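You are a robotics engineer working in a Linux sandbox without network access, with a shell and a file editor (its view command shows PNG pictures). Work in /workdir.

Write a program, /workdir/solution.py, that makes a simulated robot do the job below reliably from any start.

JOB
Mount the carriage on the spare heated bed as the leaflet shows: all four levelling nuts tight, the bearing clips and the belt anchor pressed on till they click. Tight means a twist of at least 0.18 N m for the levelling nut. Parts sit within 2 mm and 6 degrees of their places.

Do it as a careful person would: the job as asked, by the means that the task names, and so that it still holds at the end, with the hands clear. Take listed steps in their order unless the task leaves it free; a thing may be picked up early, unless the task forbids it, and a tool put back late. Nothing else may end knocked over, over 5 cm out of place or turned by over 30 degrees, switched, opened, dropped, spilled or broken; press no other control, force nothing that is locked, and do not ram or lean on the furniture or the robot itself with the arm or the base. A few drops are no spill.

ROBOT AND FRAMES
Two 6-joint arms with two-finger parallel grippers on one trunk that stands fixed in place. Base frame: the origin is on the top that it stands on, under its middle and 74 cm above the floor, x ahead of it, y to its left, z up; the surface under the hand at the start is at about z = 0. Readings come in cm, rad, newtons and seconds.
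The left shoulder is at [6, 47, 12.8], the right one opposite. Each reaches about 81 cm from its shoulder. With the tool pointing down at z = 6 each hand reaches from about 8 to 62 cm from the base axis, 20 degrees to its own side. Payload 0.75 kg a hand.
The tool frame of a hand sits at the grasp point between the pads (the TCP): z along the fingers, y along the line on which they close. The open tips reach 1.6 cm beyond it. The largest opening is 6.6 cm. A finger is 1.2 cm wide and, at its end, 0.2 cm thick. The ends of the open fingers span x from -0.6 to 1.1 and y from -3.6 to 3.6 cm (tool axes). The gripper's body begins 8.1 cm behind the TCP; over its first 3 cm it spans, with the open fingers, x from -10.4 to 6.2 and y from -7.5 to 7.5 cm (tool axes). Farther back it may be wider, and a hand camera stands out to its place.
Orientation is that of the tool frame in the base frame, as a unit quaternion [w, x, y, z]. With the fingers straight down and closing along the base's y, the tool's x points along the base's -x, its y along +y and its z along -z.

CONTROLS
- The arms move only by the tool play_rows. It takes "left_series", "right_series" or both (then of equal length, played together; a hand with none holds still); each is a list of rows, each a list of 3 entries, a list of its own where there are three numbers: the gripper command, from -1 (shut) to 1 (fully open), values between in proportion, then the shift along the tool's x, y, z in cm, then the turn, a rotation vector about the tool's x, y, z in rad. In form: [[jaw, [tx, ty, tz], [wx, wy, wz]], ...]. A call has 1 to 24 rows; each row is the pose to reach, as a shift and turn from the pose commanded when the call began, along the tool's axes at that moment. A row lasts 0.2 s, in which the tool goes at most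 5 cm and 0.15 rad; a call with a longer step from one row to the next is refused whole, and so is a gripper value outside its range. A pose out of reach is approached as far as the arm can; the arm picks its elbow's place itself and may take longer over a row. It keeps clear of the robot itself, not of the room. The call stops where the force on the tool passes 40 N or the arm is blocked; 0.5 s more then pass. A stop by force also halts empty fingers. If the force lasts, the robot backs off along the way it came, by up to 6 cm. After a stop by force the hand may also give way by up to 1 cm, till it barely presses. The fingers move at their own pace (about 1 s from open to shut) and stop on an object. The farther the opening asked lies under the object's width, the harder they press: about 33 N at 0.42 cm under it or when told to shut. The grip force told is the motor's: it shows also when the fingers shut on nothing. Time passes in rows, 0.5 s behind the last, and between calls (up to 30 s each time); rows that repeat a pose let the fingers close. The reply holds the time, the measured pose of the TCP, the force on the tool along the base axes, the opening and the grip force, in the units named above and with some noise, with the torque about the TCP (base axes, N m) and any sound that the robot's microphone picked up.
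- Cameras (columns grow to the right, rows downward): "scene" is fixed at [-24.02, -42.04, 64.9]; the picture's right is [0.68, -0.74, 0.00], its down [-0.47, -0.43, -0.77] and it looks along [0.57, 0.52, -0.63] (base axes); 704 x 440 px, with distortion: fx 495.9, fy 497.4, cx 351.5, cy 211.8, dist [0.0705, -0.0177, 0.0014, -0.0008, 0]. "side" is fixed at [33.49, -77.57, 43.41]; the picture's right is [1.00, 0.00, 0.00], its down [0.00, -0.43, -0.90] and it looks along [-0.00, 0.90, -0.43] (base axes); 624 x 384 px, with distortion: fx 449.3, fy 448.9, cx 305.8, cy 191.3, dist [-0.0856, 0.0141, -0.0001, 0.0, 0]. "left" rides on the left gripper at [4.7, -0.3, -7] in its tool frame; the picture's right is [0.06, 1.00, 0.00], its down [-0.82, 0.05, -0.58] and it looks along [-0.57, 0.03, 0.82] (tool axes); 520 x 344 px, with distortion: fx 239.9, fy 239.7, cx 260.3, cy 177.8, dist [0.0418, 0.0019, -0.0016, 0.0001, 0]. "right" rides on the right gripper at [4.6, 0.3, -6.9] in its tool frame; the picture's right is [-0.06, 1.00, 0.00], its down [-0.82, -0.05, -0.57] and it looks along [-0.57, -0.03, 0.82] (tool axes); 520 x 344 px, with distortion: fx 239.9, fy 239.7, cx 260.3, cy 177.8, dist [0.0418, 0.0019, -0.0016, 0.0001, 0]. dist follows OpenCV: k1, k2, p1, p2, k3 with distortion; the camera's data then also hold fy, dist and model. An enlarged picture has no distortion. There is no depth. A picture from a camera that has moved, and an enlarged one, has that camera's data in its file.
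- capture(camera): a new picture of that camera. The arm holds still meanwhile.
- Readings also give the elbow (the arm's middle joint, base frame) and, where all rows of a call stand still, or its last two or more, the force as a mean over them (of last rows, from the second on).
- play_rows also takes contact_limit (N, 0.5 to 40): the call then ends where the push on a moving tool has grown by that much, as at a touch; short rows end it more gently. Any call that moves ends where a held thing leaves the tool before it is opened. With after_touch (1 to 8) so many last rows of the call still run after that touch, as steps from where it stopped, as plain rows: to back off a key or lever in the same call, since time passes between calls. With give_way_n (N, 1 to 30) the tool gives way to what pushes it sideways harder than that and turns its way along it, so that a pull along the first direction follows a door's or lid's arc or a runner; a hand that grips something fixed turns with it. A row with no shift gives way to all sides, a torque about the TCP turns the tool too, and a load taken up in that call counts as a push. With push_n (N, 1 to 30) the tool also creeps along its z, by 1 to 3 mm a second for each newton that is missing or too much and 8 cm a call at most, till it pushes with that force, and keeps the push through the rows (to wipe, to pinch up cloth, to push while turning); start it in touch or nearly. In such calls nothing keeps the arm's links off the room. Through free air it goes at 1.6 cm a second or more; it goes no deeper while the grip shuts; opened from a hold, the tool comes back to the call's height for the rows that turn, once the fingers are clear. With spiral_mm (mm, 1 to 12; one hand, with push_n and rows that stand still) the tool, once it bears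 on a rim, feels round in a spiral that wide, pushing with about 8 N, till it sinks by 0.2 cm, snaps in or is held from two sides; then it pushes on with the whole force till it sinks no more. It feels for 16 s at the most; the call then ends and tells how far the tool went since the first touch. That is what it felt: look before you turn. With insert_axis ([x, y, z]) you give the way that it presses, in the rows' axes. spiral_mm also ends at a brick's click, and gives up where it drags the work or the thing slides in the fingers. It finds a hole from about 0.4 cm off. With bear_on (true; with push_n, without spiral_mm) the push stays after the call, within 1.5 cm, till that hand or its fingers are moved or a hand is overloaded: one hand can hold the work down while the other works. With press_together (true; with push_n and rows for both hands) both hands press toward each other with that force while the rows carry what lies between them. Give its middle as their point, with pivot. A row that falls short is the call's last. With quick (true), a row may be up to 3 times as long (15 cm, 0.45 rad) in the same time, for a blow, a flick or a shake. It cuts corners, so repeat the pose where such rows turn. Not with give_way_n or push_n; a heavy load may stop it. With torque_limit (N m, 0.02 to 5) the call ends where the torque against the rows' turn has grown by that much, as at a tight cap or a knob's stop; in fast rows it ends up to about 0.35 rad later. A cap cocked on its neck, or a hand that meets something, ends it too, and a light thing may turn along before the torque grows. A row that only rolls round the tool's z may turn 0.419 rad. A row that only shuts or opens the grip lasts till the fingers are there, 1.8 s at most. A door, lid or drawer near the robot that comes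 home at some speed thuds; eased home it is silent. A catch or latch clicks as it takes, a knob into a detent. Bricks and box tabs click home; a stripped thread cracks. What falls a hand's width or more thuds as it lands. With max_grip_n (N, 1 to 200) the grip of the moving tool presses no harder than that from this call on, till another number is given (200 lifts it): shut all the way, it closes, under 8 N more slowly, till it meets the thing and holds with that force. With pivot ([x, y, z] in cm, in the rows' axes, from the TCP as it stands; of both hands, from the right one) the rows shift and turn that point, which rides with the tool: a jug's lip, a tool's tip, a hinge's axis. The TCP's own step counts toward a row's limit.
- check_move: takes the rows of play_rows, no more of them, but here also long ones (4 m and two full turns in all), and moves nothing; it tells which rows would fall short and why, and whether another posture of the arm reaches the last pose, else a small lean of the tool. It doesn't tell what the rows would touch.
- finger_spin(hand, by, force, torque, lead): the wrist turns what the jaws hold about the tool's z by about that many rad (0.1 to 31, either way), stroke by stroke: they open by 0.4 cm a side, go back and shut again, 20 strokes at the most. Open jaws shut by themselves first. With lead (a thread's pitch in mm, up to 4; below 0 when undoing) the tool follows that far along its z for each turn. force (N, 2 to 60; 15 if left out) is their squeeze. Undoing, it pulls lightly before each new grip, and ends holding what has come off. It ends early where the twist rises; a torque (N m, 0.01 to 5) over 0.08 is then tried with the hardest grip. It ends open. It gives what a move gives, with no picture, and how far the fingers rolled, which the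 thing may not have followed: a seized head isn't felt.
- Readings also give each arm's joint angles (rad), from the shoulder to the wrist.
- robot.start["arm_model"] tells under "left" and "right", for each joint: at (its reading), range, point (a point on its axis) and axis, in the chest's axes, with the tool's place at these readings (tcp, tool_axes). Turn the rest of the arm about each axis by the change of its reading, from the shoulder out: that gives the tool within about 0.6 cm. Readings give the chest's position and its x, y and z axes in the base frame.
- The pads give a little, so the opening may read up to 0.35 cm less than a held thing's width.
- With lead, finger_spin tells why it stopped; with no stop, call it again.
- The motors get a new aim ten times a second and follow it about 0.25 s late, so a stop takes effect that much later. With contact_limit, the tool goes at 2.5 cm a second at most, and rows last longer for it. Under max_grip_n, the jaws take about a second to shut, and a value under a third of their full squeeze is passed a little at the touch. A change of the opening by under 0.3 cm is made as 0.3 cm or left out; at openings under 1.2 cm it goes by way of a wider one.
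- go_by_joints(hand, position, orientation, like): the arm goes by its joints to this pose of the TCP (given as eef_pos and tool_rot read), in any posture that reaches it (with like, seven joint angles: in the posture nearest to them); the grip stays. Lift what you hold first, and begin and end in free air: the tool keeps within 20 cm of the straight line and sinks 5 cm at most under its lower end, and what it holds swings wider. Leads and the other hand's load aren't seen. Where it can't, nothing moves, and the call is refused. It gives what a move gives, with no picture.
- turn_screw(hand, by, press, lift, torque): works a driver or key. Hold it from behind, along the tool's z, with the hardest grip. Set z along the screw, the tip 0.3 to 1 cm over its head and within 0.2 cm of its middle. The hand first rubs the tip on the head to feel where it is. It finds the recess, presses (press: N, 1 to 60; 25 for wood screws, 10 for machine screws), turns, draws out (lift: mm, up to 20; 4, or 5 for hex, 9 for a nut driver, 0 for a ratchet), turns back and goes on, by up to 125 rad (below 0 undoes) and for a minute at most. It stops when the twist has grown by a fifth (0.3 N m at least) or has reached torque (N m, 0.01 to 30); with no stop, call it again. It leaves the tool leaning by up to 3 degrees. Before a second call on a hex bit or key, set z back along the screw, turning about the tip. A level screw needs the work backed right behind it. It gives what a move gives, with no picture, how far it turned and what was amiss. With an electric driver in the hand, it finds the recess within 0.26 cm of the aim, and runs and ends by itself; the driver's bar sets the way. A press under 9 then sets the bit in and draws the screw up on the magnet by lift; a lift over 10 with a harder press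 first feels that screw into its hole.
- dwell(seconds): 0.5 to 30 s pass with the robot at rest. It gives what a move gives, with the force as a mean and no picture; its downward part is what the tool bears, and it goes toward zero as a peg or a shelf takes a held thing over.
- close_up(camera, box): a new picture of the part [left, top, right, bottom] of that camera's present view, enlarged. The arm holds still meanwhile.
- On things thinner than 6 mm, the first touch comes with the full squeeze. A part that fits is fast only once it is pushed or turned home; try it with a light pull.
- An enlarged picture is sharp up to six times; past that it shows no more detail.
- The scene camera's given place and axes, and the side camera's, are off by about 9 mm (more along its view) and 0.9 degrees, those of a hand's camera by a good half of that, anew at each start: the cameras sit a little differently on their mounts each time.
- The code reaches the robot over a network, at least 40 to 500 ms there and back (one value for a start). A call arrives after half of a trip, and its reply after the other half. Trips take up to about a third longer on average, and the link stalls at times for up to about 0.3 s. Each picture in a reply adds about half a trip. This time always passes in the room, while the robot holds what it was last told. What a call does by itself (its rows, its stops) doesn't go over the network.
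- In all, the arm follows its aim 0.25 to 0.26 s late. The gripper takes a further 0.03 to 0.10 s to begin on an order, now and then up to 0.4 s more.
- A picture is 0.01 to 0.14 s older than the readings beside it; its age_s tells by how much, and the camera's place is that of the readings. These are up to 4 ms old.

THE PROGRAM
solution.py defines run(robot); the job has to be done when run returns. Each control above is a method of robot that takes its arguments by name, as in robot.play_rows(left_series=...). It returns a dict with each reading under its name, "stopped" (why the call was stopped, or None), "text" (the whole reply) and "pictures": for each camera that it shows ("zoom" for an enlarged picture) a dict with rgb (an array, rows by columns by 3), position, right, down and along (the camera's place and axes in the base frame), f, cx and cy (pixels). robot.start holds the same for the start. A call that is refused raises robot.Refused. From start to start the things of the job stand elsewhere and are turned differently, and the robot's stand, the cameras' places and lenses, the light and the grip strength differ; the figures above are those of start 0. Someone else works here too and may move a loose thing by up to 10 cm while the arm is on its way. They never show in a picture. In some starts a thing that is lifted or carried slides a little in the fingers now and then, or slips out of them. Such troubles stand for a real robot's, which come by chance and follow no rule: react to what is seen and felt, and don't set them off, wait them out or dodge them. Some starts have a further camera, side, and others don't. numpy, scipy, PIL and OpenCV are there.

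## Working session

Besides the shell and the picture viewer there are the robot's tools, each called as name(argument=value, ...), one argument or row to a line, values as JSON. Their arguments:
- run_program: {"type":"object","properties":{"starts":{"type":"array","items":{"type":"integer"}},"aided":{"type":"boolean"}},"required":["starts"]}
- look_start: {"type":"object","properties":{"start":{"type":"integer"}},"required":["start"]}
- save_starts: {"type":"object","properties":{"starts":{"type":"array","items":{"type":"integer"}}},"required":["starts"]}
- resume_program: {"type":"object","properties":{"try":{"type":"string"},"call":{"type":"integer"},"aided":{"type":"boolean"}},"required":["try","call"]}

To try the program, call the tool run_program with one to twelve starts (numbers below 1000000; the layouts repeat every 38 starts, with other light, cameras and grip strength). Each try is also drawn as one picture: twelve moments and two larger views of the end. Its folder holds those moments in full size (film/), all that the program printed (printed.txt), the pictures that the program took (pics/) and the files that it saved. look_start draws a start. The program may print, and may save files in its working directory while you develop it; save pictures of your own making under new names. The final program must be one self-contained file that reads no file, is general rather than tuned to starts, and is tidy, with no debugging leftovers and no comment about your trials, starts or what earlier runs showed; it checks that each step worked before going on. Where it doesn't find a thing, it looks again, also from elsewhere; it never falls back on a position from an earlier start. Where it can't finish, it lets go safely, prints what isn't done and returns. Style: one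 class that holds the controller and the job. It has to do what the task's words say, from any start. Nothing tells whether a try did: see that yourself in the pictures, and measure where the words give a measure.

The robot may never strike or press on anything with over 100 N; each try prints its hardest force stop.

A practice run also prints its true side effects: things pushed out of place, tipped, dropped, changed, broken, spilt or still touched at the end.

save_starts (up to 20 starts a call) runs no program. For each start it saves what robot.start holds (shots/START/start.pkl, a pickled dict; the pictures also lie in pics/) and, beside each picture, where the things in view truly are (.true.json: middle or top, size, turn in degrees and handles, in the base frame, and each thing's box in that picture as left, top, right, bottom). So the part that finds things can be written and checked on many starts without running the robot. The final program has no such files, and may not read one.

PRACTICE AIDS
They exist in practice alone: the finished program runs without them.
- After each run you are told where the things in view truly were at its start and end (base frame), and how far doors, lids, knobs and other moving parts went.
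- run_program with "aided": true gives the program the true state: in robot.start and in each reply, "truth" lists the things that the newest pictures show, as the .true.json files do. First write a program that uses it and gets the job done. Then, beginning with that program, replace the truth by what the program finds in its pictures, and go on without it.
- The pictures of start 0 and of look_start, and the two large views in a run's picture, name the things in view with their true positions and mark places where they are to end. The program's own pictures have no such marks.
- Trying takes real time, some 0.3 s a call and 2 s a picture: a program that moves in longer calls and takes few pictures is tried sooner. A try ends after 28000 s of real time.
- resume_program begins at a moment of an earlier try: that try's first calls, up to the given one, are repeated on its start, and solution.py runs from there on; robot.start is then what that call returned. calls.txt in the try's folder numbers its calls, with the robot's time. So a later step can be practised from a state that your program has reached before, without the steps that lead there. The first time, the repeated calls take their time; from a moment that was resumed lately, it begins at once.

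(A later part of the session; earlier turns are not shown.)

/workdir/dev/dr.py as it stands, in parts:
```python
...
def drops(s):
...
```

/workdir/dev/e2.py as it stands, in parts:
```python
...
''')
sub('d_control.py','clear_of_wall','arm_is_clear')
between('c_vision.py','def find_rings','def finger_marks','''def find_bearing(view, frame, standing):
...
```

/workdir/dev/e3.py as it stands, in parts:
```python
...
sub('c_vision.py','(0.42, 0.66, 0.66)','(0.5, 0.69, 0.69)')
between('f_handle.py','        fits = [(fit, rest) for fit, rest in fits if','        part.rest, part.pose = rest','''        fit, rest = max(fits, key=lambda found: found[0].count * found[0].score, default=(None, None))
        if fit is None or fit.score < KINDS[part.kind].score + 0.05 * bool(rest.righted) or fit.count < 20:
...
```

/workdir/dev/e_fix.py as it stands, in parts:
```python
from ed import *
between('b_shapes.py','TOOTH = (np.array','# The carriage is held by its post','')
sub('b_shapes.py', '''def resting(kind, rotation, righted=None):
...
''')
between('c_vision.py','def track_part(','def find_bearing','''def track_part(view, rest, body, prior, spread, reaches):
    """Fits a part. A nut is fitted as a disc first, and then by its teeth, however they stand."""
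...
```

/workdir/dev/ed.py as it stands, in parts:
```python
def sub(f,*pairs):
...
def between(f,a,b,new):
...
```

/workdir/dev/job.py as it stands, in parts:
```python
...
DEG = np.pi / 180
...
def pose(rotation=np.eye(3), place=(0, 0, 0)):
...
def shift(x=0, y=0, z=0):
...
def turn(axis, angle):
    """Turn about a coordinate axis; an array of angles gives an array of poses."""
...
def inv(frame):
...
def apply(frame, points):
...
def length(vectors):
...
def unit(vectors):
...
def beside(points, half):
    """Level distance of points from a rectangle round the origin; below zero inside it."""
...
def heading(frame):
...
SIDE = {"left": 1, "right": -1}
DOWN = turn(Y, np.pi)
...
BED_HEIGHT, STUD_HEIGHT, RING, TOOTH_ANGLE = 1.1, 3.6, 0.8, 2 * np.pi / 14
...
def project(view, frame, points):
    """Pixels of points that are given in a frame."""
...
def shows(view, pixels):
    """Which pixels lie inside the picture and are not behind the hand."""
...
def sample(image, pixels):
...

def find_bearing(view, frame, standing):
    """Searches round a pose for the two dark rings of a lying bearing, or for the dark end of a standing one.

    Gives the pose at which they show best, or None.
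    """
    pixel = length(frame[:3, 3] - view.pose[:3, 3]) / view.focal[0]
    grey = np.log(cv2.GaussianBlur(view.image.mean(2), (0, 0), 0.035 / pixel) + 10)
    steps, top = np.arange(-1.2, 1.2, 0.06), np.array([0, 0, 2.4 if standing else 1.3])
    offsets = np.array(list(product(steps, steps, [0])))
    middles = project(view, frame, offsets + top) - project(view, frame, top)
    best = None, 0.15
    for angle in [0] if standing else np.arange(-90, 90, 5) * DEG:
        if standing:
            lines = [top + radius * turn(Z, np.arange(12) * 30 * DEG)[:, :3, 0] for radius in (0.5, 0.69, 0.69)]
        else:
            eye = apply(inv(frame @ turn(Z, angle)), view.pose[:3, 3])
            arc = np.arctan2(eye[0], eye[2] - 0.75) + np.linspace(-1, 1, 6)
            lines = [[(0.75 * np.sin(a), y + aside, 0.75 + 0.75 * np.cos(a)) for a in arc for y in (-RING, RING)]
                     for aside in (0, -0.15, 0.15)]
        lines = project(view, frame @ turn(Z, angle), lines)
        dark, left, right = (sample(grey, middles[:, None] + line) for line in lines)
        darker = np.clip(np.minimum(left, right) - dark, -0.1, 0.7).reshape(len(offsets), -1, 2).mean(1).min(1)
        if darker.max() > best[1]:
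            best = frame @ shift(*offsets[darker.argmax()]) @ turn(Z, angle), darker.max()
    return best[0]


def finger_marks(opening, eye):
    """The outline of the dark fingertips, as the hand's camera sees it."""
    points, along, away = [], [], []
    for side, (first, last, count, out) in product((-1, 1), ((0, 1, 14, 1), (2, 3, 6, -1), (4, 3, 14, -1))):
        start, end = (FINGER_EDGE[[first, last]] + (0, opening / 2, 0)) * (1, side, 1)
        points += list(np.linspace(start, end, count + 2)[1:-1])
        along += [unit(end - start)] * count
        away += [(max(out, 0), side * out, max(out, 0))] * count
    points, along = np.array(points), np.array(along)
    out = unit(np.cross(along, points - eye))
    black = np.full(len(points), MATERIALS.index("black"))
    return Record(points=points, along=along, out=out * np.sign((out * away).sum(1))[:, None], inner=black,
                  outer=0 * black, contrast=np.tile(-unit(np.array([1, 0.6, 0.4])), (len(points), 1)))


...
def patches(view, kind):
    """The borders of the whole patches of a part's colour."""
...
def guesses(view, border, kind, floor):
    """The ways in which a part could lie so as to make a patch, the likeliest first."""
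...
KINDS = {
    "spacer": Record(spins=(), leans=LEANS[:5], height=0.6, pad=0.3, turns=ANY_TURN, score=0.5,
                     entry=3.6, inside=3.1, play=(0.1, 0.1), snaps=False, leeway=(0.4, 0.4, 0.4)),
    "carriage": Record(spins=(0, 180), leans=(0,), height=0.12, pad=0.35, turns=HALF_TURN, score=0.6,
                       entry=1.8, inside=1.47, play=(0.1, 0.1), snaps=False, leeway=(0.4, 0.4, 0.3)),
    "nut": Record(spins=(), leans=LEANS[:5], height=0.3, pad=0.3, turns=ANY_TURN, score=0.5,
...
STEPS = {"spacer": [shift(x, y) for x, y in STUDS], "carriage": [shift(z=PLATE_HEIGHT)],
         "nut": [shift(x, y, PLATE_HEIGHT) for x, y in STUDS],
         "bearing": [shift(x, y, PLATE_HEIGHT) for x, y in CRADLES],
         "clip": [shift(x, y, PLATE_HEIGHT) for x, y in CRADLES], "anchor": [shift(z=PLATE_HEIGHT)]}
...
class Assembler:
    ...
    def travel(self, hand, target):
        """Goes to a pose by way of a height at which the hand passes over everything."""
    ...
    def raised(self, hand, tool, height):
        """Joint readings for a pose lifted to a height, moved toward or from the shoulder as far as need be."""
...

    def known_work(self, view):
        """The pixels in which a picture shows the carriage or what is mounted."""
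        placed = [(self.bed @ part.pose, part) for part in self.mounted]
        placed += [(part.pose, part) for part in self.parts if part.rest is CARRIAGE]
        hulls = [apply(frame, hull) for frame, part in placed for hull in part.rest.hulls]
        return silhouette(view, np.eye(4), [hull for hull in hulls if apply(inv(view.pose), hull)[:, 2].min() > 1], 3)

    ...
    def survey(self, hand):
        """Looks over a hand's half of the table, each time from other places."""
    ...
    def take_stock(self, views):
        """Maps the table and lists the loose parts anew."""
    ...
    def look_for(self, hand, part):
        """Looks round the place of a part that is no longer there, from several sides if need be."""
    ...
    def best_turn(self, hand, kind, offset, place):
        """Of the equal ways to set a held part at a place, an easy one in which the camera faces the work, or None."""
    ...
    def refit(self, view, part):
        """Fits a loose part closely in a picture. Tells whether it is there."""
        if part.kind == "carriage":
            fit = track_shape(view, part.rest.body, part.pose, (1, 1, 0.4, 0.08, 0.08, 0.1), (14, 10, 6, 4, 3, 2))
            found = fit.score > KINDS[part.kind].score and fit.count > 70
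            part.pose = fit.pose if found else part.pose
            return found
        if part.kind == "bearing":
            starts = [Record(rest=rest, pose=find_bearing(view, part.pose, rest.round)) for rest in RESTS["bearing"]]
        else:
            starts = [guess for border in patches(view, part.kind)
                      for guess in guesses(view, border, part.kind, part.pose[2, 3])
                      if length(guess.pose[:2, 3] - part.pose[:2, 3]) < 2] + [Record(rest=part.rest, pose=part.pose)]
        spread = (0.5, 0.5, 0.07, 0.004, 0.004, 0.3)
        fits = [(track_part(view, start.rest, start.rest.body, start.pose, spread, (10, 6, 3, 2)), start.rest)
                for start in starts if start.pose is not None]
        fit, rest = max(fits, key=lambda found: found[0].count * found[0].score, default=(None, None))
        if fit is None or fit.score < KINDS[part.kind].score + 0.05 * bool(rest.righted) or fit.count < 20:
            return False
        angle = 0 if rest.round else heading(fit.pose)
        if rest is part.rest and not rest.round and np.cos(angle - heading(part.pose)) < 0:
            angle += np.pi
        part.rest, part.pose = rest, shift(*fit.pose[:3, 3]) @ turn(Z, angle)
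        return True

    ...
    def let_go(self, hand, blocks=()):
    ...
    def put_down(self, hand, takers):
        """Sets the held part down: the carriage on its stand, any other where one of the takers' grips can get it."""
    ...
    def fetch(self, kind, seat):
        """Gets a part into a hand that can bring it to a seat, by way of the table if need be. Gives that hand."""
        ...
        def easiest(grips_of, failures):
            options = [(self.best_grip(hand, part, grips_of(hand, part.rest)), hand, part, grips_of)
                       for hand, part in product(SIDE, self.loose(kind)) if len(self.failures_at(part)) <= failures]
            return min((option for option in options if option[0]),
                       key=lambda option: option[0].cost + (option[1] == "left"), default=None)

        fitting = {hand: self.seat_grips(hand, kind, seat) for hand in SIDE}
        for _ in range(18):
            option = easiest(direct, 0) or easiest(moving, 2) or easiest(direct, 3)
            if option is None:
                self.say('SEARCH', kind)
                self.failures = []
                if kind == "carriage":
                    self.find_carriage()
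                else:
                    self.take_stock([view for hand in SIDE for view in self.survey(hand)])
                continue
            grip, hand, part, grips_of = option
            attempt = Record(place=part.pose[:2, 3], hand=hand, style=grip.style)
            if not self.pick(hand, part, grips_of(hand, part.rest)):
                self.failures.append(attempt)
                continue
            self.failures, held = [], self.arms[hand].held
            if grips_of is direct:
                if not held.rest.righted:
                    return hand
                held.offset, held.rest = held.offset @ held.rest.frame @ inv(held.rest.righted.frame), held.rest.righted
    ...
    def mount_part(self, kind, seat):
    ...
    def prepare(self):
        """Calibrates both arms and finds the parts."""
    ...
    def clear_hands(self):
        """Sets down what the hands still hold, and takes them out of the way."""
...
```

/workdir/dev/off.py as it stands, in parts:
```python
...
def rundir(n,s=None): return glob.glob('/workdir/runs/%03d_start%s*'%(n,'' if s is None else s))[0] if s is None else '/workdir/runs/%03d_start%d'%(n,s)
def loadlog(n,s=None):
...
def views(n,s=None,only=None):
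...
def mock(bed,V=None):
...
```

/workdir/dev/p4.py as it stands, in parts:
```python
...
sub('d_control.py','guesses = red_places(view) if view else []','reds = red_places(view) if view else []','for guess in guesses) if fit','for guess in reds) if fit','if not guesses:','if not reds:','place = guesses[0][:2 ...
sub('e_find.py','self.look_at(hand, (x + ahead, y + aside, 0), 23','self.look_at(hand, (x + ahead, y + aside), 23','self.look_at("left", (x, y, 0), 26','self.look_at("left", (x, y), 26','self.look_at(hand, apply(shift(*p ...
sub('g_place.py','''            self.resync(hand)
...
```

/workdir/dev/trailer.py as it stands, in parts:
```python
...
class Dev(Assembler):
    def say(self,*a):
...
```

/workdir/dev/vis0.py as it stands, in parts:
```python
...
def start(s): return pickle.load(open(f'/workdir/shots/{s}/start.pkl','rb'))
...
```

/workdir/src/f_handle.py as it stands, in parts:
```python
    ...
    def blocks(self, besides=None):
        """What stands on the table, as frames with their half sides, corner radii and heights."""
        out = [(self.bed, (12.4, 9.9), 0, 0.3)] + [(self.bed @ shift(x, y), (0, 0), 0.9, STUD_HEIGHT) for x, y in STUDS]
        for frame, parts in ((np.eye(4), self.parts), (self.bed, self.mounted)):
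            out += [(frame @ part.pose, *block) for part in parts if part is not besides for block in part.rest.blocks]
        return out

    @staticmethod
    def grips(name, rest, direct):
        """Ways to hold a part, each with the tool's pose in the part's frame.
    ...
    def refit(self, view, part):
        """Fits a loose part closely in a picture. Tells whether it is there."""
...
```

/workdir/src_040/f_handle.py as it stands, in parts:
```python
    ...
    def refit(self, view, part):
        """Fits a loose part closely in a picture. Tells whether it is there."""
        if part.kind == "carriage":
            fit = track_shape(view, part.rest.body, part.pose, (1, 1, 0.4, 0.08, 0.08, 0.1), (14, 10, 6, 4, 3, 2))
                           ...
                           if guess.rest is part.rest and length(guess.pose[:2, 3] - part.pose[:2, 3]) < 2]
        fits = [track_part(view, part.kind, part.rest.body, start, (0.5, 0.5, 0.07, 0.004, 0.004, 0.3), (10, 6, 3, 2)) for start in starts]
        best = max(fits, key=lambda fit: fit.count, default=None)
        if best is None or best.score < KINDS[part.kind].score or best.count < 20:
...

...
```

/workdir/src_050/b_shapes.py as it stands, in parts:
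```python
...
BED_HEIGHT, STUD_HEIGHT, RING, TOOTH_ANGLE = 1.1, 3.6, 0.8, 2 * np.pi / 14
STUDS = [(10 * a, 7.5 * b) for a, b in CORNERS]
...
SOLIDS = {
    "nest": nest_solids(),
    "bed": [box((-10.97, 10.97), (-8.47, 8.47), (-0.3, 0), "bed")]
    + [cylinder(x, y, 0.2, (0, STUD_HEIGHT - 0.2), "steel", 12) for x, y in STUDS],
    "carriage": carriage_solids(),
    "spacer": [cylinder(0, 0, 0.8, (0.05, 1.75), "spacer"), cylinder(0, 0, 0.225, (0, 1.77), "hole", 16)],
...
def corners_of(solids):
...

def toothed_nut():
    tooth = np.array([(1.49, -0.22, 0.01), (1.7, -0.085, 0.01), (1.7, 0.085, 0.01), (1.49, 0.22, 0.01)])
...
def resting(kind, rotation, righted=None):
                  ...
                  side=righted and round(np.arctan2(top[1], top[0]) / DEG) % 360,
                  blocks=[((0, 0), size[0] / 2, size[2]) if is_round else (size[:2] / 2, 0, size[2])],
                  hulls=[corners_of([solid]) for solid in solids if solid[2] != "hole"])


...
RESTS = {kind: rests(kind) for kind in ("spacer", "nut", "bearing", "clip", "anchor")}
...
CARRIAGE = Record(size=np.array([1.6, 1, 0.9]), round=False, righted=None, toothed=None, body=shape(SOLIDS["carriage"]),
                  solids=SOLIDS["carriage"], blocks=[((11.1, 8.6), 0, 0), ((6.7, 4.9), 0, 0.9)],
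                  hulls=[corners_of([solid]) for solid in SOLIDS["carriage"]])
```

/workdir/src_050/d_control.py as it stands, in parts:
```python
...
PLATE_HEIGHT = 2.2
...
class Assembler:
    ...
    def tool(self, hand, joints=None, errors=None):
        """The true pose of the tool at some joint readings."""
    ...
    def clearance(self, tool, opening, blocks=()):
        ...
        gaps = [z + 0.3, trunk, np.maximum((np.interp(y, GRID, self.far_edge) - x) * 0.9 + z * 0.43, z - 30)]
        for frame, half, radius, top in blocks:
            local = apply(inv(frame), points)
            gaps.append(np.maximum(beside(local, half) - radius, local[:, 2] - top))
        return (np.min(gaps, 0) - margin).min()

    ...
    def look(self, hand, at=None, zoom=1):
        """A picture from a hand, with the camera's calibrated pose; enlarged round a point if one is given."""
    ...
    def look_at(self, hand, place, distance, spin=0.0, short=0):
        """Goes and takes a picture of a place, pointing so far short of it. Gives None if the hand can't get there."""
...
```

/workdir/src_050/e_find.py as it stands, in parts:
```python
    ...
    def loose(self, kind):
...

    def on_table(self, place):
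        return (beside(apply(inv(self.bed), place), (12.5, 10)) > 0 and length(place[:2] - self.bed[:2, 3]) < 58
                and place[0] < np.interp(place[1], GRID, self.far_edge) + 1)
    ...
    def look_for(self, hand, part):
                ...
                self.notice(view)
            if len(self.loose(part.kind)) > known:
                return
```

View /workdir/v/a.png

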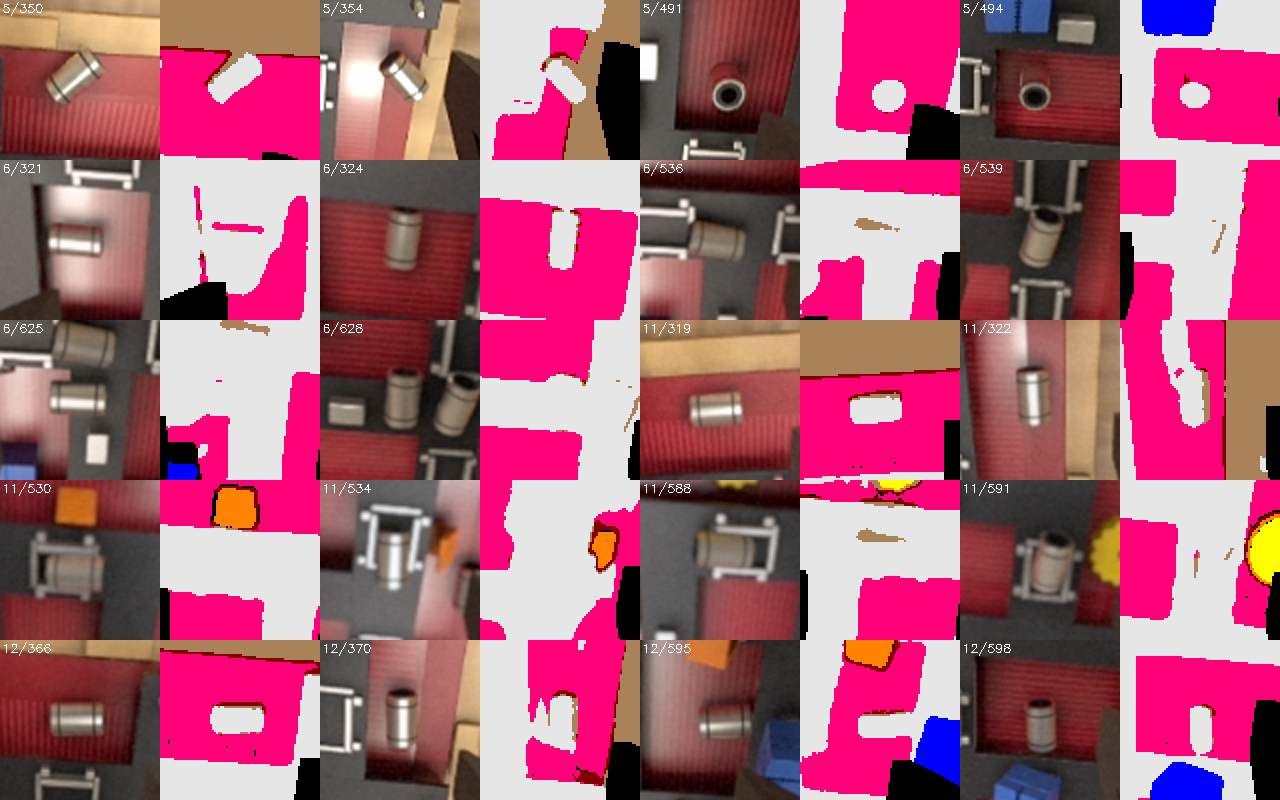

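```bash
cd /workdir/dev; cat sl.py | head -30; grep -h "SLIP" ../runs/0[345]*/dev.txt | cut -c1-100 | sort | uniq -c | sort -k4 | head -30; python - <<'E'
from off import *
import time
v=views(51,5,[350])[0]
t=time.time();find_bearing(v,v.bed,False);print(time.time()-t)
t=time.time();find_bearing(v,v.bed,True);print(time.time()-t)
E
```

```text
from off import *
import re
tot=0
for d in sorted(glob.glob('/workdir/runs/0[3-5][0-9]_start*')):
    if not os.path.exists(d+'/dev.txt'): continue
    t=open(d+'/dev.txt').read(); tot+=1
    n,s=map(int,re.findall(r'(\d+)_start(\d+)',d)[0])
    for m in re.finditer(r'\[(\d+) (\d+)s\] SLIP the (\w+) has slipped out of the (\w+)',t):
        c=int(m[1]);L=[e for e in loadlog(n,s) if 'r' in e and e['n']==c]
        bed=[e['bed'] for e in loadlog(n,s) if e.get('tag')=='look'][-1]
        p=np.array(L[0]['r'][m[4]+'_eef_pos'])
        print(n,s,m[3],m[4],p,'beside bed %.1f'%beside(apply(inv(bed),p),(11,8.5)),'FAILED' if 'Not done' in open(d+'/printed.txt').read() else '')
print(tot)
      1 [278 428s] SLIP dropped
      1 [287 471s] SLIP dropped
      1 [303 465s] SLIP dropped
      1 [316 518s] SLIP dropped
      1 [329 502s] SLIP dropped
      1 [346 566s] SLIP dropped
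      1 [358 548s] SLIP dropped
      1 [369 600s] SLIP dropped
      1 [1935 3534s] SLIP the anchor has slipped out of the left hand
      1 [1018 1915s] SLIP the bearing has slipped out of the right hand
      1 [242 384s] SLIP the carriage has slipped out of the left hand
      1 [252 398s] SLIP the carriage has slipped out of the left hand
      1 [264 495s] SLIP the carriage has slipped out of the left hand
      1 [289 486s] SLIP the carriage has slipped out of the left hand
      1 [289 515s] SLIP the carriage has slipped out of the left hand
      1 [478 741s] SLIP the nut has slipped out of the left hand
      1 [746 1136s] SLIP the nut has slipped out of the right hand
      1 [760 1442s] SLIP the nut has slipped out of the right hand
      1 [950 1724s] SLIP the nut has slipped out of the right hand
0.03654146194458008
0.003721475601196289
```

```bash
cd /workdir/dev; OMP_NUM_THREADS=1 python sl.py; grep -h -B12 "SLIP" ../runs/050_start234/dev.txt | cut -c1-150; tail -3 ../runs/050_start234/printed.txt; OMP_NUM_THREADS=1 python - <<'E'
from off import *
L=loadlog(50,234)
import re
c=int(re.search(r'\[(\d+) \d+s\] SLIP',open(rundir(50,234)+'/dev.txt').read())[1])
print([e['n'] for e in L if e.get('tag')=='look' and c<e['n']<c+25])
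E
```

```text
40 89 carriage left [24.69 35.88  6.17] beside bed 16.8 
44 127 carriage left [34.36  7.61 10.41] beside bed -8.3 FAILED
46 160 nut left [27.13 -4.26  9.6 ] beside bed 11.4 
47 209 carriage left [34.76 42.15 10.36] beside bed 23.5 
49 221 anchor left [22.72  1.7   9.81] beside bed 4.2 FAILED
50 233 nut right [ 60.31 -10.82   9.6 ] beside bed 28.0 
50 234 carriage left [34.37 37.66 10.34] beside bed 18.6 FAILED
50 234 nut right [27.32 -2.    9.37] beside bed -1.0 FAILED
50 236 bearing right [18.04  0.74  4.  ] beside bed 7.2 
50 238 nut right [ 24.19 -20.52   9.91] beside bed 18.0 FAILED
50 240 carriage left [35.67 48.01  6.38] beside bed 19.0 
139
[228 367s]   feel 0.11 0.00 [42.05 18.03] [0.5, 0.5, 2.8]
[229 368s]   feel -0.10 0.00 [42.01 18.07] [-2.7, 1.6, 0.7]
[229 368s] stop 2.88 [0. 0.] [-0.62 -0.05 -2.81]
[234 374s] sight spacer 0.99/76 [-0.02 -0.08  0.03  0.15  0.25 -0.18]
[234 374s] misfit spacer 0.96/95 [-0.02  0.04 -0.04  0.17  0.46 -0.14]
[234 374s] == fitted spacer
[242 384s]   trim [0.03 0.01 0.51]
[244 387s]   feel 0.26 0.03 [34.07 37.95] [-2.8, 1.8, 1.6]
[245 388s]   feel 0.09 0.01 [34.07 37.98] [-0.9, 0.3, 2.0]
[246 389s]   feel -0.01 0.06 [33.99 37.96] [-1.9, 0.6, 1.1]
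[249 393s] picked carriage [33.95 38.    1.57] [0.37 0.   1.74] 0.94 left (0, 180) [0. 0. 0.] [ 0.02 -0.01  0.02]
[251 397s] NOTE play_rows {'stopped': 'stopped in row 5 (left hand): the held thing left the tool; the commanded pose is now the measured one'}
[252 398s] SLIP the carriage has slipped out of the left hand
--
[703 1066s]   grip [0.22 0.04 2.07] 3.25
[706 1073s] stroke True [0.13 0.06 2.07] -2.46 3.18 [0.31, 0.13, -0.11]
[710 1079s] sight nut 0.85/256 [  0.1   -0.13   0.06   0.64  -0.67 -90.06]
[710 1079s]   trim [0.1  0.23 0.  ]
[711 1081s]   trim [ 0.04  0.01 -0.28]
[712 1083s]   grip [0.25 0.01 2.19] 3.22
[726 1101s] tighten [0.12 0.14 0.14 0.16 0.2  0.31 0.38] 0.45 0.031999999999999584 3.22 0.6459333348265526
[728 1104s] == fitted nut
[739 1124s]   trim [-0.    0.12  0.38]
[740 1126s]   trim [ 0.02  0.06 -0.09]
[742 1129s] picked nut [ 50.62 -10.23  -0.03] [0.35 0.   2.08] 3.22 right (-10, 0) [0. 0. 0.] [-0.01 -0.04  0.09]
[745 1135s] NOTE play_rows {'stopped': 'stopped in row 11 (right hand): the held thing left the tool; the commanded pose is now the measured one'}
[746 1136s] SLIP the nut has slipped out of the right hand
Not done: no nut could be picked up. Still to be mounted: nut, bearing, bearing, bearing, bearing, clip, clip, clip, clip, anchor.
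press None stops None
[256, 259, 261, 276]
```

```bash
cd /workdir/dev; cp -r ../src ../src_052; cat > /tmp/p.py <<'E'
import sys; sys.path.insert(0,'/workdir/dev')
from ed import *
sub('b_shapes.py','''def toothed_nut():''','''def block(solids, rounded=False):
    """What a hand has to keep off round some solids: a frame with its half sides, corner radius and height."""
    low, high = corners_of(solids).min(0), corners_of(solids).max(0)
    half = (high - low)[:2] / 2
    return shift(*(low + high)[:2] / 2), half * (not rounded), half[0] * rounded, high[2]


def toothed_nut():''','''                  blocks=[((0, 0), size[0] / 2, size[2]) if is_round else (size[:2] / 2, 0, size[2])],
                  hulls=[corners_of([solid]) for solid in solids if solid[2] != "hole"])
''','''                  blocks=[block(solids, is_round)],
                  hulls=[corners_of([solid]) for solid in solids if solid[2] != "hole"])
''','''blocks=[((11.1, 8.6), 0, 0), ((6.7, 4.9), 0, 0.9)],
                  hulls=[corners_of([solid]) for solid in SOLIDS["carriage"]])
''','''blocks=[block([solid]) for solid in SOLIDS["carriage"]],
                  hulls=[corners_of([solid]) for solid in SOLIDS["carriage"]])
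BED_BLOCKS = ([block([solid]) for solid in SOLIDS["nest"] + SOLIDS["bed"][:1]]
              + [(shift(x, y), (0, 0), 0.9, STUD_HEIGHT) for x, y in STUDS])
''')
sub('d_control.py','''        for frame, half, radius, top in blocks:
            local = apply(inv(frame), points)
            gaps.append(np.maximum(beside(local, half) - radius, local[:, 2] - top))
''','''        if blocks:
            frames, halves, radii, tops = (np.array(values)[:, None] for values in zip(*blocks))
            local = (points - frames[..., :3, 3]) @ frames[:, 0, :3, :3]
            gaps.append(np.maximum(beside(local, halves) - radii, local[..., 2] - tops).min(0))
''')
between('f_handle.py','''        """What stands on the table, as frames''','''    @staticmethod
    def grips(''','''        """The blocks of all that stands on the table."""
        things = [(self.bed @ part.pose, part.rest.blocks) for part in self.mounted] + [(self.bed, BED_BLOCKS)]
        things += [(part.pose, part.rest.blocks) for part in self.parts if part is not besides]
        return [(place @ frame, *sizes) for place, blocks in things for frame, *sizes in blocks]

''')
sub('e_find.py','''    def on_table(self, place):
        return (beside(apply(inv(self.bed), place), (12.5, 10)) > 0 and length''','''    def off_nest(self, place):
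        return beside(apply(inv(self.bed), place), (12.5, 10))

    def on_table(self, place):
        return (self.off_nest(place) > 0 and length''','''            if len(self.loose(part.kind)) > known:
                return
''','''            if len(self.loose(part.kind)) > known:
                return
        if self.off_nest(part.pose[:3, 3]) < 6:
            self.find_fallen(hand, part.kind)

    def strays(self, view, kind):
        """The parts of a kind that a picture seems to show loose on the bed or on the carriage's plate."""
        seats = [(self.bed @ part.pose)[:3, 3] for part in self.mounted if part.kind == kind]
        for floor in (0, PLATE_HEIGHT):
            if kind == "bearing":
                places = [self.bed @ shift(2.2 * x, 2.2 * y, floor) for x, y in product(range(-5, 6), range(-4, 5))]
            else:
                places = [guess.pose for border in patches(view, kind)
                          for guess in guesses(view, border, kind, BED_HEIGHT + floor)[:1]]
            for place in places:
                part = Record(kind=kind, rest=RESTS[kind][0], pose=place, range=0)
                if (self.refit(view, part) and self.off_nest(part.pose[:3, 3]) < 0
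                        and all(length(part.pose[:3, 3] - seat) > 1.2 for seat in seats)):
                    yield part

    def find_fallen(self, hand, kind):
        """Looks at the work from several sides, until two pictures agree on a part that has fallen on it."""
        suspects = []
        for spin in heading(self.tool(hand) @ DOWN) + np.array([0, 1.6, -1.6, 3.1, 0.8, -0.8]):
            if self.look_at(hand, self.bed[:2, 3], 21, spin, 5):
                view = self.look(hand, self.bed[:3, 3], 1.8)
                for part in suspects:
                    again = Record(**vars(part))
                    if self.refit(view, again) and length(again.pose[:3, 3] - part.pose[:3, 3]) < 0.45:
                        self.say('FALLEN', kind, apply(inv(self.bed), part.pose[:3, 3]), part.rest.size)
                        self.parts.append(part)
                        return
                suspects += self.strays(view, kind)
''')
E
python /tmp/p.py; cd ..; ./mk.sh full; cd dev; cat > dr3.py <<'E'
from dr import *
import time
for s in map(int,sys.argv[2:]):
    D=[d for d in drops(s) if d.kind in sys.argv[1] and (d.t is None or d.t['centre'][2]>1.3)]
    V={v.n:v for v in views(51,s,[k for d in D for k in d.views])}
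    for d in D:
        j=mock(d.bed);sus=[];t=time.time();ok=[];ns=[]
        for k in d.views:
            v=V[k]
            for p in sus:
                a=Record(**vars(p))
                if j.refit(v,a) and length(a.pose[:3,3]-p.pose[:3,3])<0.45: ok.append(p)
            new=list(j.strays(v,d.kind));ns.append(len(new));sus+=new
        c=d.t and apply(inv(d.bed),d.t['centre'])
        u={(*apply(inv(d.bed),p.pose[:3,3]).round(0).tolist(),) for p in ok}
        print(s,d.n,d.kind,d.t and (c[:2].round(1),d.t['centre'][2],d.t['tilt']),ns,'->',sorted(u),'%.0fs'%(time.time()-t),flush=True)
E
(OMP_NUM_THREADS=1 python dr3.py nut,clip,anchor,bearing 5 6 > /tmp/a.txt 2>&1 &  OMP_NUM_THREADS=1 python dr3.py nut,clip,anchor,bearing 11 12 > /tmp/b.txt 2>&1; wait); cat /tmp/a.txt /tmp/b.txt | sed 's/array//' | cut -c1-200
```

```text
1960 dev/job.py
5 348 bearing (([-9.9, -2.8]), 1.9, 120) [0, 0, 0] -> [] 28s
5 375 clip (([-9.4, -4.4]), 2.1, 0) [0, 1, 1] -> [(-10.0, -5.0, -0.0)] 3s
5 435 anchor None [0, 1, 1] -> [(-2.0, 1.0, 2.0)] 1s
5 462 clip (([-5.,  7.]), 4.1, 90) [1, 2, 0] -> [(-5.0, 7.0, 2.0)] 4s
5 489 bearing (([-1.2, -3.3]), 2.3, 90) [0, 0, 0] -> [] 28s
5 645 clip (([1.1, 0.2]), 4.7, 20) [0, 1, 2] -> [(1.0, -0.0, 2.0)] 3s
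6 289 nut (([-11.2,   4.2]), 1.9, 0) [1, 1, 1] -> [(-11.0, 4.0, 0.0), (-11.0, 5.0, 0.0)] 5s
6 319 bearing (([0.7, 4.6]), 1.9, 171) [0, 0, 0] -> [] 29s
6 382 clip (([-6.7,  3.4]), 2.6, 155) [0, 0, 0] -> [] 2s
6 443 anchor None [1, 1, 0] -> [(-2.0, 4.0, 0.0)] 2s
6 506 clip (([-5.2, -3.6]), 4.4, 0) [0, 1, 1] -> [(-5.0, -3.0, 2.0)] 5s
6 534 bearing (([5. , 0.7]), 4.2, 72) [0, 0, 0] -> [] 30s
6 623 bearing (([2.5, 0.9]), 4.1, 1) [0, 0, 0] -> [] 30s
6 689 clip None [1, 0, 1] -> [(-10.0, -0.0, -0.0)] 5s
6 720 nut (([9.7, 2.5]), 1.6, 180) [1, 1, 1] -> [(10.0, 3.0, 0.0)] 7s
11 288 nut (([ 8.8, -2.7]), 1.6, 180) [0, 1, 1] -> [(9.0, -3.0, 0.0)] 2s
11 317 bearing (([-9.9, -0.1]), 1.9, 2) [0, 0, 0] -> [] 28s
11 380 clip (([-7. , -2.7]), 2.6, 155) [0, 0, 0] -> [] 2s
11 442 anchor None [1, 0, 0] -> [(2.0, 3.0, 0.0)] 1s
11 501 clip None [1, 1, 0] -> [(-8.0, 5.0, -0.0)] 2s
11 528 bearing (([-5.6, -2.5]), 4.2, 21) [0, 0, 0] -> [] 28s
11 557 nut (([9.2, 2.9]), 1.6, 180) [1, 2, 2] -> [(9.0, -3.0, 0.0), (9.0, 3.0, 0.0), (10.0, 3.0, 0.0)] 6s
11 586 bearing (([ 4.9, -2.4]), 4.3, 68) [0, 0, 0] -> [] 28s
11 648 clip (([-8.8,  6.1]), 2.5, 90) [1, 0, 0] -> [] 3s
12 334 nut (([12.3, -2.4]), 1.6, 166) [1, 1, 0] -> [(12.0, -3.0, -0.0)] 3s
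12 364 bearing (([-8.3,  3.9]), 1.9, 0) [0, 0, 0] -> [] 30s
12 393 clip None [0, 0, 0] -> [] 2s
12 417 anchor None [0, 0, 0] -> [] 1s
12 481 clip (([-10.4,   7.2]), 3.5, 41) [0, 0, 0] -> [] 3s
12 533 nut (([ 8. , -5.8]), 3.8, 0) [3, 3, 1] -> [(8.0, -6.0, 2.0), (12.0, -3.0, -0.0)] 7s
12 593 bearing (([-0.2,  2.8]), 1.9, 171) [0, 0, 0] -> [] 30s
12 655 clip (([-11.4,   0.8]), 2.0, 167) [1, 0, 0] -> [] 4s
12 683 nut (([ 3.5, -6.2]), 3.8, 0) [5, 3, 1] -> [(4.0, -6.0, 2.0), (8.0, -6.0, 2.0), (12.0, -3.0, -0.0)] 9s
```

```bash
cd /workdir/dev; cat > dr4.py <<'E'
from dr import *
import time,job,inspect
src=inspect.getsource(job.find_bearing).replace('return best[0]','return best');exec(src)
for s in map(int,sys.argv[1:]):
    D=[d for d in drops(s) if d.kind=='bearing' and (d.t is None or d.t['centre'][2]>1.3)]
    V={v.n:v for v in views(51,s,[k for d in D for k in d.views])}
    for d in D:
        c=apply(inv(d.bed),d.t['centre']);print(s,d.n,c.round(1),d.t['tilt'])
        for k in d.views:
            v=V[k];F=[]
            for x,y,floor,st in product(range(-5,6),range(-4,5),(0,2.2),(False,True)):
                p,sc=find_bearing(v,d.bed@shift(2.2*x,2.2*y,floor),st)
                if p is not None: F.append((sc,st,floor,apply(inv(d.bed),p[:3,3])))
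            for st in (False,True):
                G=sorted([f for f in F if f[1]==st],key=lambda f:-f[0])
                tr=[(i,round(f[0],2)) for i,f in enumerate(G) if length(f[3]+(0,0,.75)-c)<0.8]
                print('   ',k,'stand' if st else 'lying',len(G),tr[:1],[(round(f[0],2),*f[3].round(0).astype(int).tolist()) for f in G[:4]],flush=True) if st==(s==5 and d.n==489) or st else print('   ',k,'lying',len(G),tr[:1],[(round(f[0],2),*f[3].round(0).astype(int).tolist()) for f in G[:4]],flush=True)
E
(OMP_NUM_THREADS=1 python dr4.py 5 6 > /tmp/a.txt 2>&1 &  OMP_NUM_THREADS=1 python dr4.py 11 12 > /tmp/b.txt 2>&1; wait); cat /tmp/a.txt /tmp/b.txt | sed 's/np.float[0-9]*//g; s/[()]//g' | grep -v "stand" | cut -c1-130;  grep stand /tmp/a.txt | sed 's/np.float[0-9]*//g; s/[()]//g' | head -7
```

```text
5 348 [-9.9 -2.8  0.8] 120
    350 lying 5 [0, 0.35] [0.35, -10, -3, 0, 0.29, -10, -3, 0, 0.29, -10, -3, 0, 0.17, 1, -4, 2]
    354 lying 3 [0, 0.17] [0.17, -10, -3, 0, 0.16, -10, -3, 0, 0.15, -10, -3, 0]
    358 lying 5 [0, 0.39] [0.39, -10, -3, 0, 0.27, -10, -3, 0, 0.22, -10, -3, 0, 0.21, 2, 3, 2]
5 489 [-1.2 -3.3  1.2] 90
    491 lying 12 [] [0.23, 8, 0, 0, 0.22, 8, 0, 2, 0.19, 8, -6, 0, 0.19, 8, -5, 2]
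    494 lying 6 [] [0.17, 3, 3, 0, 0.16, 3, 3, 0, 0.16, -2, 1, 2, 0.16, 0, 4, 0]
    498 lying 14 [] [0.42, -3, 4, 0, 0.36, -3, 4, 0, 0.27, -3, 3, 2, 0.26, -11, -6, 0]
6 319 [0.7 4.6 0.8] 171
    321 lying 3 [] [0.16, 6, 4, 2, 0.15, 6, -3, 2, 0.15, 6, 3, 2]
    324 lying 2 [0, 0.22] [0.22, 1, 5, 0, 0.17, 0, 5, 2]
    328 lying 0 [] []
6 534 [5.  0.7 3.1] 72
    536 lying 5 [0, 0.19] [0.19, 5, 1, 2, 0.19, 12, 7, 0, 0.16, 12, 8, 0, 0.16, 6, 4, 2]
    539 lying 1 [] [0.15, 5, 0, 0]
    543 lying 2 [0, 0.21] [0.21, 5, 1, 2, 0.16, 8, -4, 0]
6 623 [2.5 0.9 3. ] 1
    625 lying 5 [0, 0.25] [0.25, 3, 1, 2, 0.22, 3, 1, 2, 0.22, 6, 4, 2, 0.21, 5, 1, 2]
    628 lying 2 [] [0.17, 5, 0, 0, 0.16, 5, 0, 0]
    632 lying 1 [] [0.21, 5, 1, 2]
11 317 [-9.9 -0.1  0.8] 2
    319 lying 1 [0, 0.26] [0.26, -9, 0, 0]
    322 lying 2 [] [0.16, 1, -5, 2, 0.15, 1, -5, 2]
    326 lying 3 [0, 0.17] [0.17, -10, 0, 0, 0.16, 3, 6, 0, 0.16, 3, 6, 0]
11 528 [-5.6 -2.5  3.1] 21
    530 lying 0 [] []
    534 lying 7 [] [0.2, 4, -10, 2, 0.19, 1, -10, 2, 0.18, 8, -10, 2, 0.16, -9, -10, 2]
    538 lying 0 [] []
11 586 [ 4.9 -2.4  3.2] 68
    588 lying 5 [] [0.17, 12, 8, 0, 0.16, 12, 7, 0, 0.16, 10, -2, 2, 0.16, 12, 7, 2]
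    591 lying 1 [] [0.16, -10, 0, 0]
    595 lying 10 [] [0.23, 6, -10, 2, 0.22, 8, -10, 2, 0.21, 4, -10, 2, 0.19, 0, -10, 2]
12 364 [-8.3  3.9  0.8] 0
    366 lying 4 [0, 0.32] [0.32, -8, 4, 0, 0.19, -9, 5, 2, 0.16, -9, 2, 2, 0.16, -10, 5, 2]
    370 lying 2 [] [0.19, -8, -4, 0, 0.19, -8, -4, 0]
    374 lying 1 [0, 0.18] [0.18, -8, 4, 0]
12 593 [-0.2  2.8  0.8] 171
    595 lying 4 [0, 0.29] [0.29, 0, 3, 0, 0.24, 8, -7, 2, 0.18, 4, 5, 2, 0.16, 8, -3, 0]
    598 lying 0 [] []
    602 lying 2 [] [0.17, -1, -2, 2, 0.17, -4, -7, 2]
    350 stand 97 [] [0.51, -9, 4, 2, 0.44, -10, 4, 2, 0.43, -8, 6, 0, 0.42, 6, -3, 0]
    354 stand 107 [53, 0.24] [0.47, 10, -8, 0, 0.42, 5, -2, 0, 0.4, 4, -5, 2, 0.39, -7, 2, 2]
    358 stand 105 [80, 0.21] [0.45, 8, -6, 2, 0.44, 5, -3, 0, 0.43, 5, -3, 0, 0.42, 5, -4, 0]
    491 stand 111 [0, 0.7] [0.7, -1, -4, 0, 0.48, 3, 6, 0, 0.48, -3, -2, 0, 0.45, -1, 1, 2]
    494 stand 103 [0, 0.7] [0.7, -1, -4, 0, 0.44, 5, 4, 2, 0.39, 10, 8, 0, 0.38, -3, 3, 0]
    498 stand 116 [0, 0.55] [0.55, -1, -4, 0, 0.48, 3, -2, 0, 0.46, -3, -2, 0, 0.42, -3, -3, 2]
    321 stand 118 [] [0.44, -1, -2, 2, 0.44, 6, -3, 2, 0.44, 6, -3, 2, 0.41, -1, -2, 2]
```

```bash
cd /workdir/dev; cat > /tmp/p.py <<'E'
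import sys; sys.path.insert(0,'/workdir/dev')
from ed import *
between('c_vision.py','def find_bearing(','def finger_marks(','''def find_bearing(view, frame, rest):
    """Searches round a pose for the two dark rings of a lying bearing, or for the dark end of a standing one.

    Gives a guess at the pose in which they show best, with how much darker than their neighbourhood they are.
    """
    pixel = length(frame[:3, 3] - view.pose[:3, 3]) / view.focal[0]
    grey = np.log(cv2.GaussianBlur(view.image.mean(2), (0, 0), 0.035 / pixel) + 10)
    steps, top = np.arange(-1.2, 1.2, 0.06), np.array([0, 0, 2.4 if rest.round else 1.3])
    offsets = np.array(list(product(steps, steps, [0])))
    middles = project(view, frame, offsets + top) - project(view, frame, top)
    best = Record(kind="bearing", rest=rest, pose=frame, share=0)
    for angle in [0] if rest.round else np.arange(-90, 90, 5) * DEG:
        if rest.round:
            lines = [top + radius * turn(Z, np.arange(12) * 30 * DEG)[:, :3, 0] for radius in (0.5, 0.69, 0.69)]
        else:
            eye = apply(inv(frame @ turn(Z, angle)), view.pose[:3, 3])
            arc = np.arctan2(eye[0], eye[2] - 0.75) + np.linspace(-1, 1, 6)
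            lines = [[(0.75 * np.sin(a), y + aside, 0.75 + 0.75 * np.cos(a)) for a in arc for y in (-RING, RING)]
                     for aside in (0, -0.15, 0.15)]
        lines = project(view, frame @ turn(Z, angle), lines)
        dark, left, right = (sample(grey, middles[:, None] + line) for line in lines)
        darker = np.clip(np.minimum(left, right) - dark, -0.1, 0.7).reshape(len(offsets), -1, 2).mean(1).min(1)
        if darker.max() > best.share:
            best.pose, best.share = frame @ shift(*offsets[darker.argmax()]) @ turn(Z, angle), darker.max()
    return best


''')
sub('f_handle.py','''            starts = [Record(rest=rest, pose=find_bearing(view, part.pose, rest.round)) for rest in RESTS["bearing"]]
''','''            starts = [find_bearing(view, part.pose, rest) for rest in RESTS["bearing"]]
            starts = [start for start in starts if start.share > 0.15]
''','''                for start in starts if start.pose is not None]
''','''                for start in starts]
''','''                    self.take_stock([view for hand in SIDE for view in self.survey(hand)])
''','''                    self.take_stock([view for hand in SIDE for view in self.survey(hand)])
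                    if not self.loose(kind):
                        self.find_fallen("right" if self.surveys % 2 else "left", kind)
''')
sub('e_find.py','''    def known_work(self, view):
        """The pixels in which a picture shows the carriage or what is mounted."""
''','''    def known_work(self, view, kinds=KINDS):
        """The pixels in which a picture shows the carriage or what is mounted, as far as it is of some kinds."""
''','''        hulls = [apply(frame, hull) for frame, part in placed for hull in part.rest.hulls]
''','''        hulls = [apply(frame, hull) for frame, part in placed if part.kind in kinds for hull in part.rest.hulls]
''')
between('e_find.py','    def strays(',None,'''    def strays(self, view, kind):
        """The likeliest guesses at a part that a picture shows loose on the bed or on the carriage's plate."""
        found = []
        for floor in (0, PLATE_HEIGHT):
            if kind == "bearing":
                found += [find_bearing(view, self.bed @ shift(2.2 * x, 2.2 * y, floor), rest)
                          for x, y, rest in product(range(-5, 6), range(-4, 5), RESTS[kind])]
            else:
                found += [guess for border in patches(view, kind)
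                          for guess in guesses(view, border, kind, BED_HEIGHT + floor)[:1]]
        found = [guess for guess in found
                 if self.off_nest(guess.pose[:3, 3]) < 0 and shows(view, project(view, guess.pose, (0, 0, 1)))]
        # Many a dark gap looks like the end of a standing bearing.
        return sorted(found, key=lambda guess: 0.3 * guess.rest.round - guess.share)[:6]

    def find_fallen(self, hand, kind):
        """Looks at the work from several sides, until two close pictures agree on a part that has fallen on it."""
        def look(place, zoom):
            view = self.look(hand, place[:3, 3], zoom)
            view.free &= ~self.known_work(view, [kind])
            return view

        seen = []
        for spin in heading(self.tool(hand) @ DOWN) + np.array([0, 1.6, -1.6, 3.1, 0.8, -0.8]):
            if self.look_at(hand, self.bed[:2, 3], 21, spin, 5):
                for part in seen:
                    again = Record(kind=kind, rest=part.rest, pose=part.pose, range=0)
                    if self.refit(look(part.pose, 4), again) and length(again.pose[:3, 3] - part.pose[:3, 3]) < 0.45:
                        self.say('FALLEN', kind, apply(inv(self.bed), again.pose[:3, 3]), again.rest.size)
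                        self.parts.append(again)
                        return
                seen += [part for part in self.strays(look(self.bed, 1.8), kind) if self.refit(look(part.pose, 4), part)]
''')
sub('f_handle.py','''            return min((option for option in options if option[0]),
                       key=lambda option: option[0].cost + (option[1] == "left"), default=None)
''','''            # A part that lies on the work is in the way, so it is taken first.
            return min((option for option in options if option[0]), default=None,
                       key=lambda option: (option[2].pose[2, 3] < 0.6, option[0].cost + (option[1] == "left")))
''')
E
python /tmp/p.py; cat > exp/e10.py <<'E'
def experiment(j):
    j.prepare()
    for kind in ('spacer','carriage'):
        for seat in STEPS[kind]: j.mount_part(kind,seat)
    rng=np.random.default_rng(int(1000*j.bed[0,3]))
    for kind in ['nut','bearing','clip','anchor','bearing','clip','nut','bearing','anchor']:
        try:
            seat=STEPS[kind][rng.integers(len(STEPS[kind]))]
            j.parts=[p for p in j.parts if p.pose[2,3]<0.6]
            if not j.loose(kind): continue
            hand=j.fetch(kind,seat);held=j.arms[hand].held
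            place=j.best_turn(hand,kind,held.offset,j.bed@seat)
            t=place@inv(held.offset);t[2,3]=10
            goal=j.tool(hand,j.raised(hand,t,0))
            back=unit((j.tool(hand)[:3,3]-goal[:3,3])*(1,1,0))*rng.uniform(0,5)
            j.travel(hand,shift(*back)@goal)
            part=Record(kind=kind,pose=j.tool(hand)@held.offset)
            j.let_go(hand)
            j.say('DROP',kind,apply(inv(j.bed),part.pose[:3,3]))
            others=list(j.parts);j.look_for(hand,part)
            new=[p for p in j.parts if p.kind==kind and all(p is not o for o in others)]
            if not new: j.say('LOST',kind);continue
            if new[0].pose[2,3]<0.6: j.say('TABLE',kind);continue
            keep=[p for p in j.parts if p.kind==kind and p is not new[0]]
            j.parts=[p for p in j.parts if all(p is not k for k in keep)]
            def no(*a): raise RuntimeError('GAVE UP')
            j.survey=no
            try:
                hand=j.fetch(kind,seat);j.say('RESCUED',kind);j.put_down(hand,{})
            except RuntimeError as e: j.say('STUCK',kind,e)
            del j.survey;j.parts+=keep
        except Exception as e: j.say('EXC',traceback.format_exc())
    j.clear_hands()
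E
cd ..; ./mk.sh e10; awk 'length>120' dev/job.py | grep -v self.say
```

```text
1968 dev/job.py
                seen += [part for part in self.strays(look(self.bed, 1.8), kind) if self.refit(look(part.pose, 4), part)]
```

```bash
cd /workdir/dev; cat > /tmp/p.py <<'E'
import sys; sys.path.insert(0,'/workdir/dev')
from ed import *
sub('e_find.py','''                seen += [part for part in self.strays(look(self.bed, 1.8), kind) if self.refit(look(part.pose, 4), part)]
''','''                strays = self.strays(look(self.bed, 1.8), kind)
                seen += [part for part in strays if self.refit(look(part.pose, 4), part)]
''')
E
python /tmp/p.py; cd ..; ./mk.sh e10
```

```text
1969 dev/job.py
```

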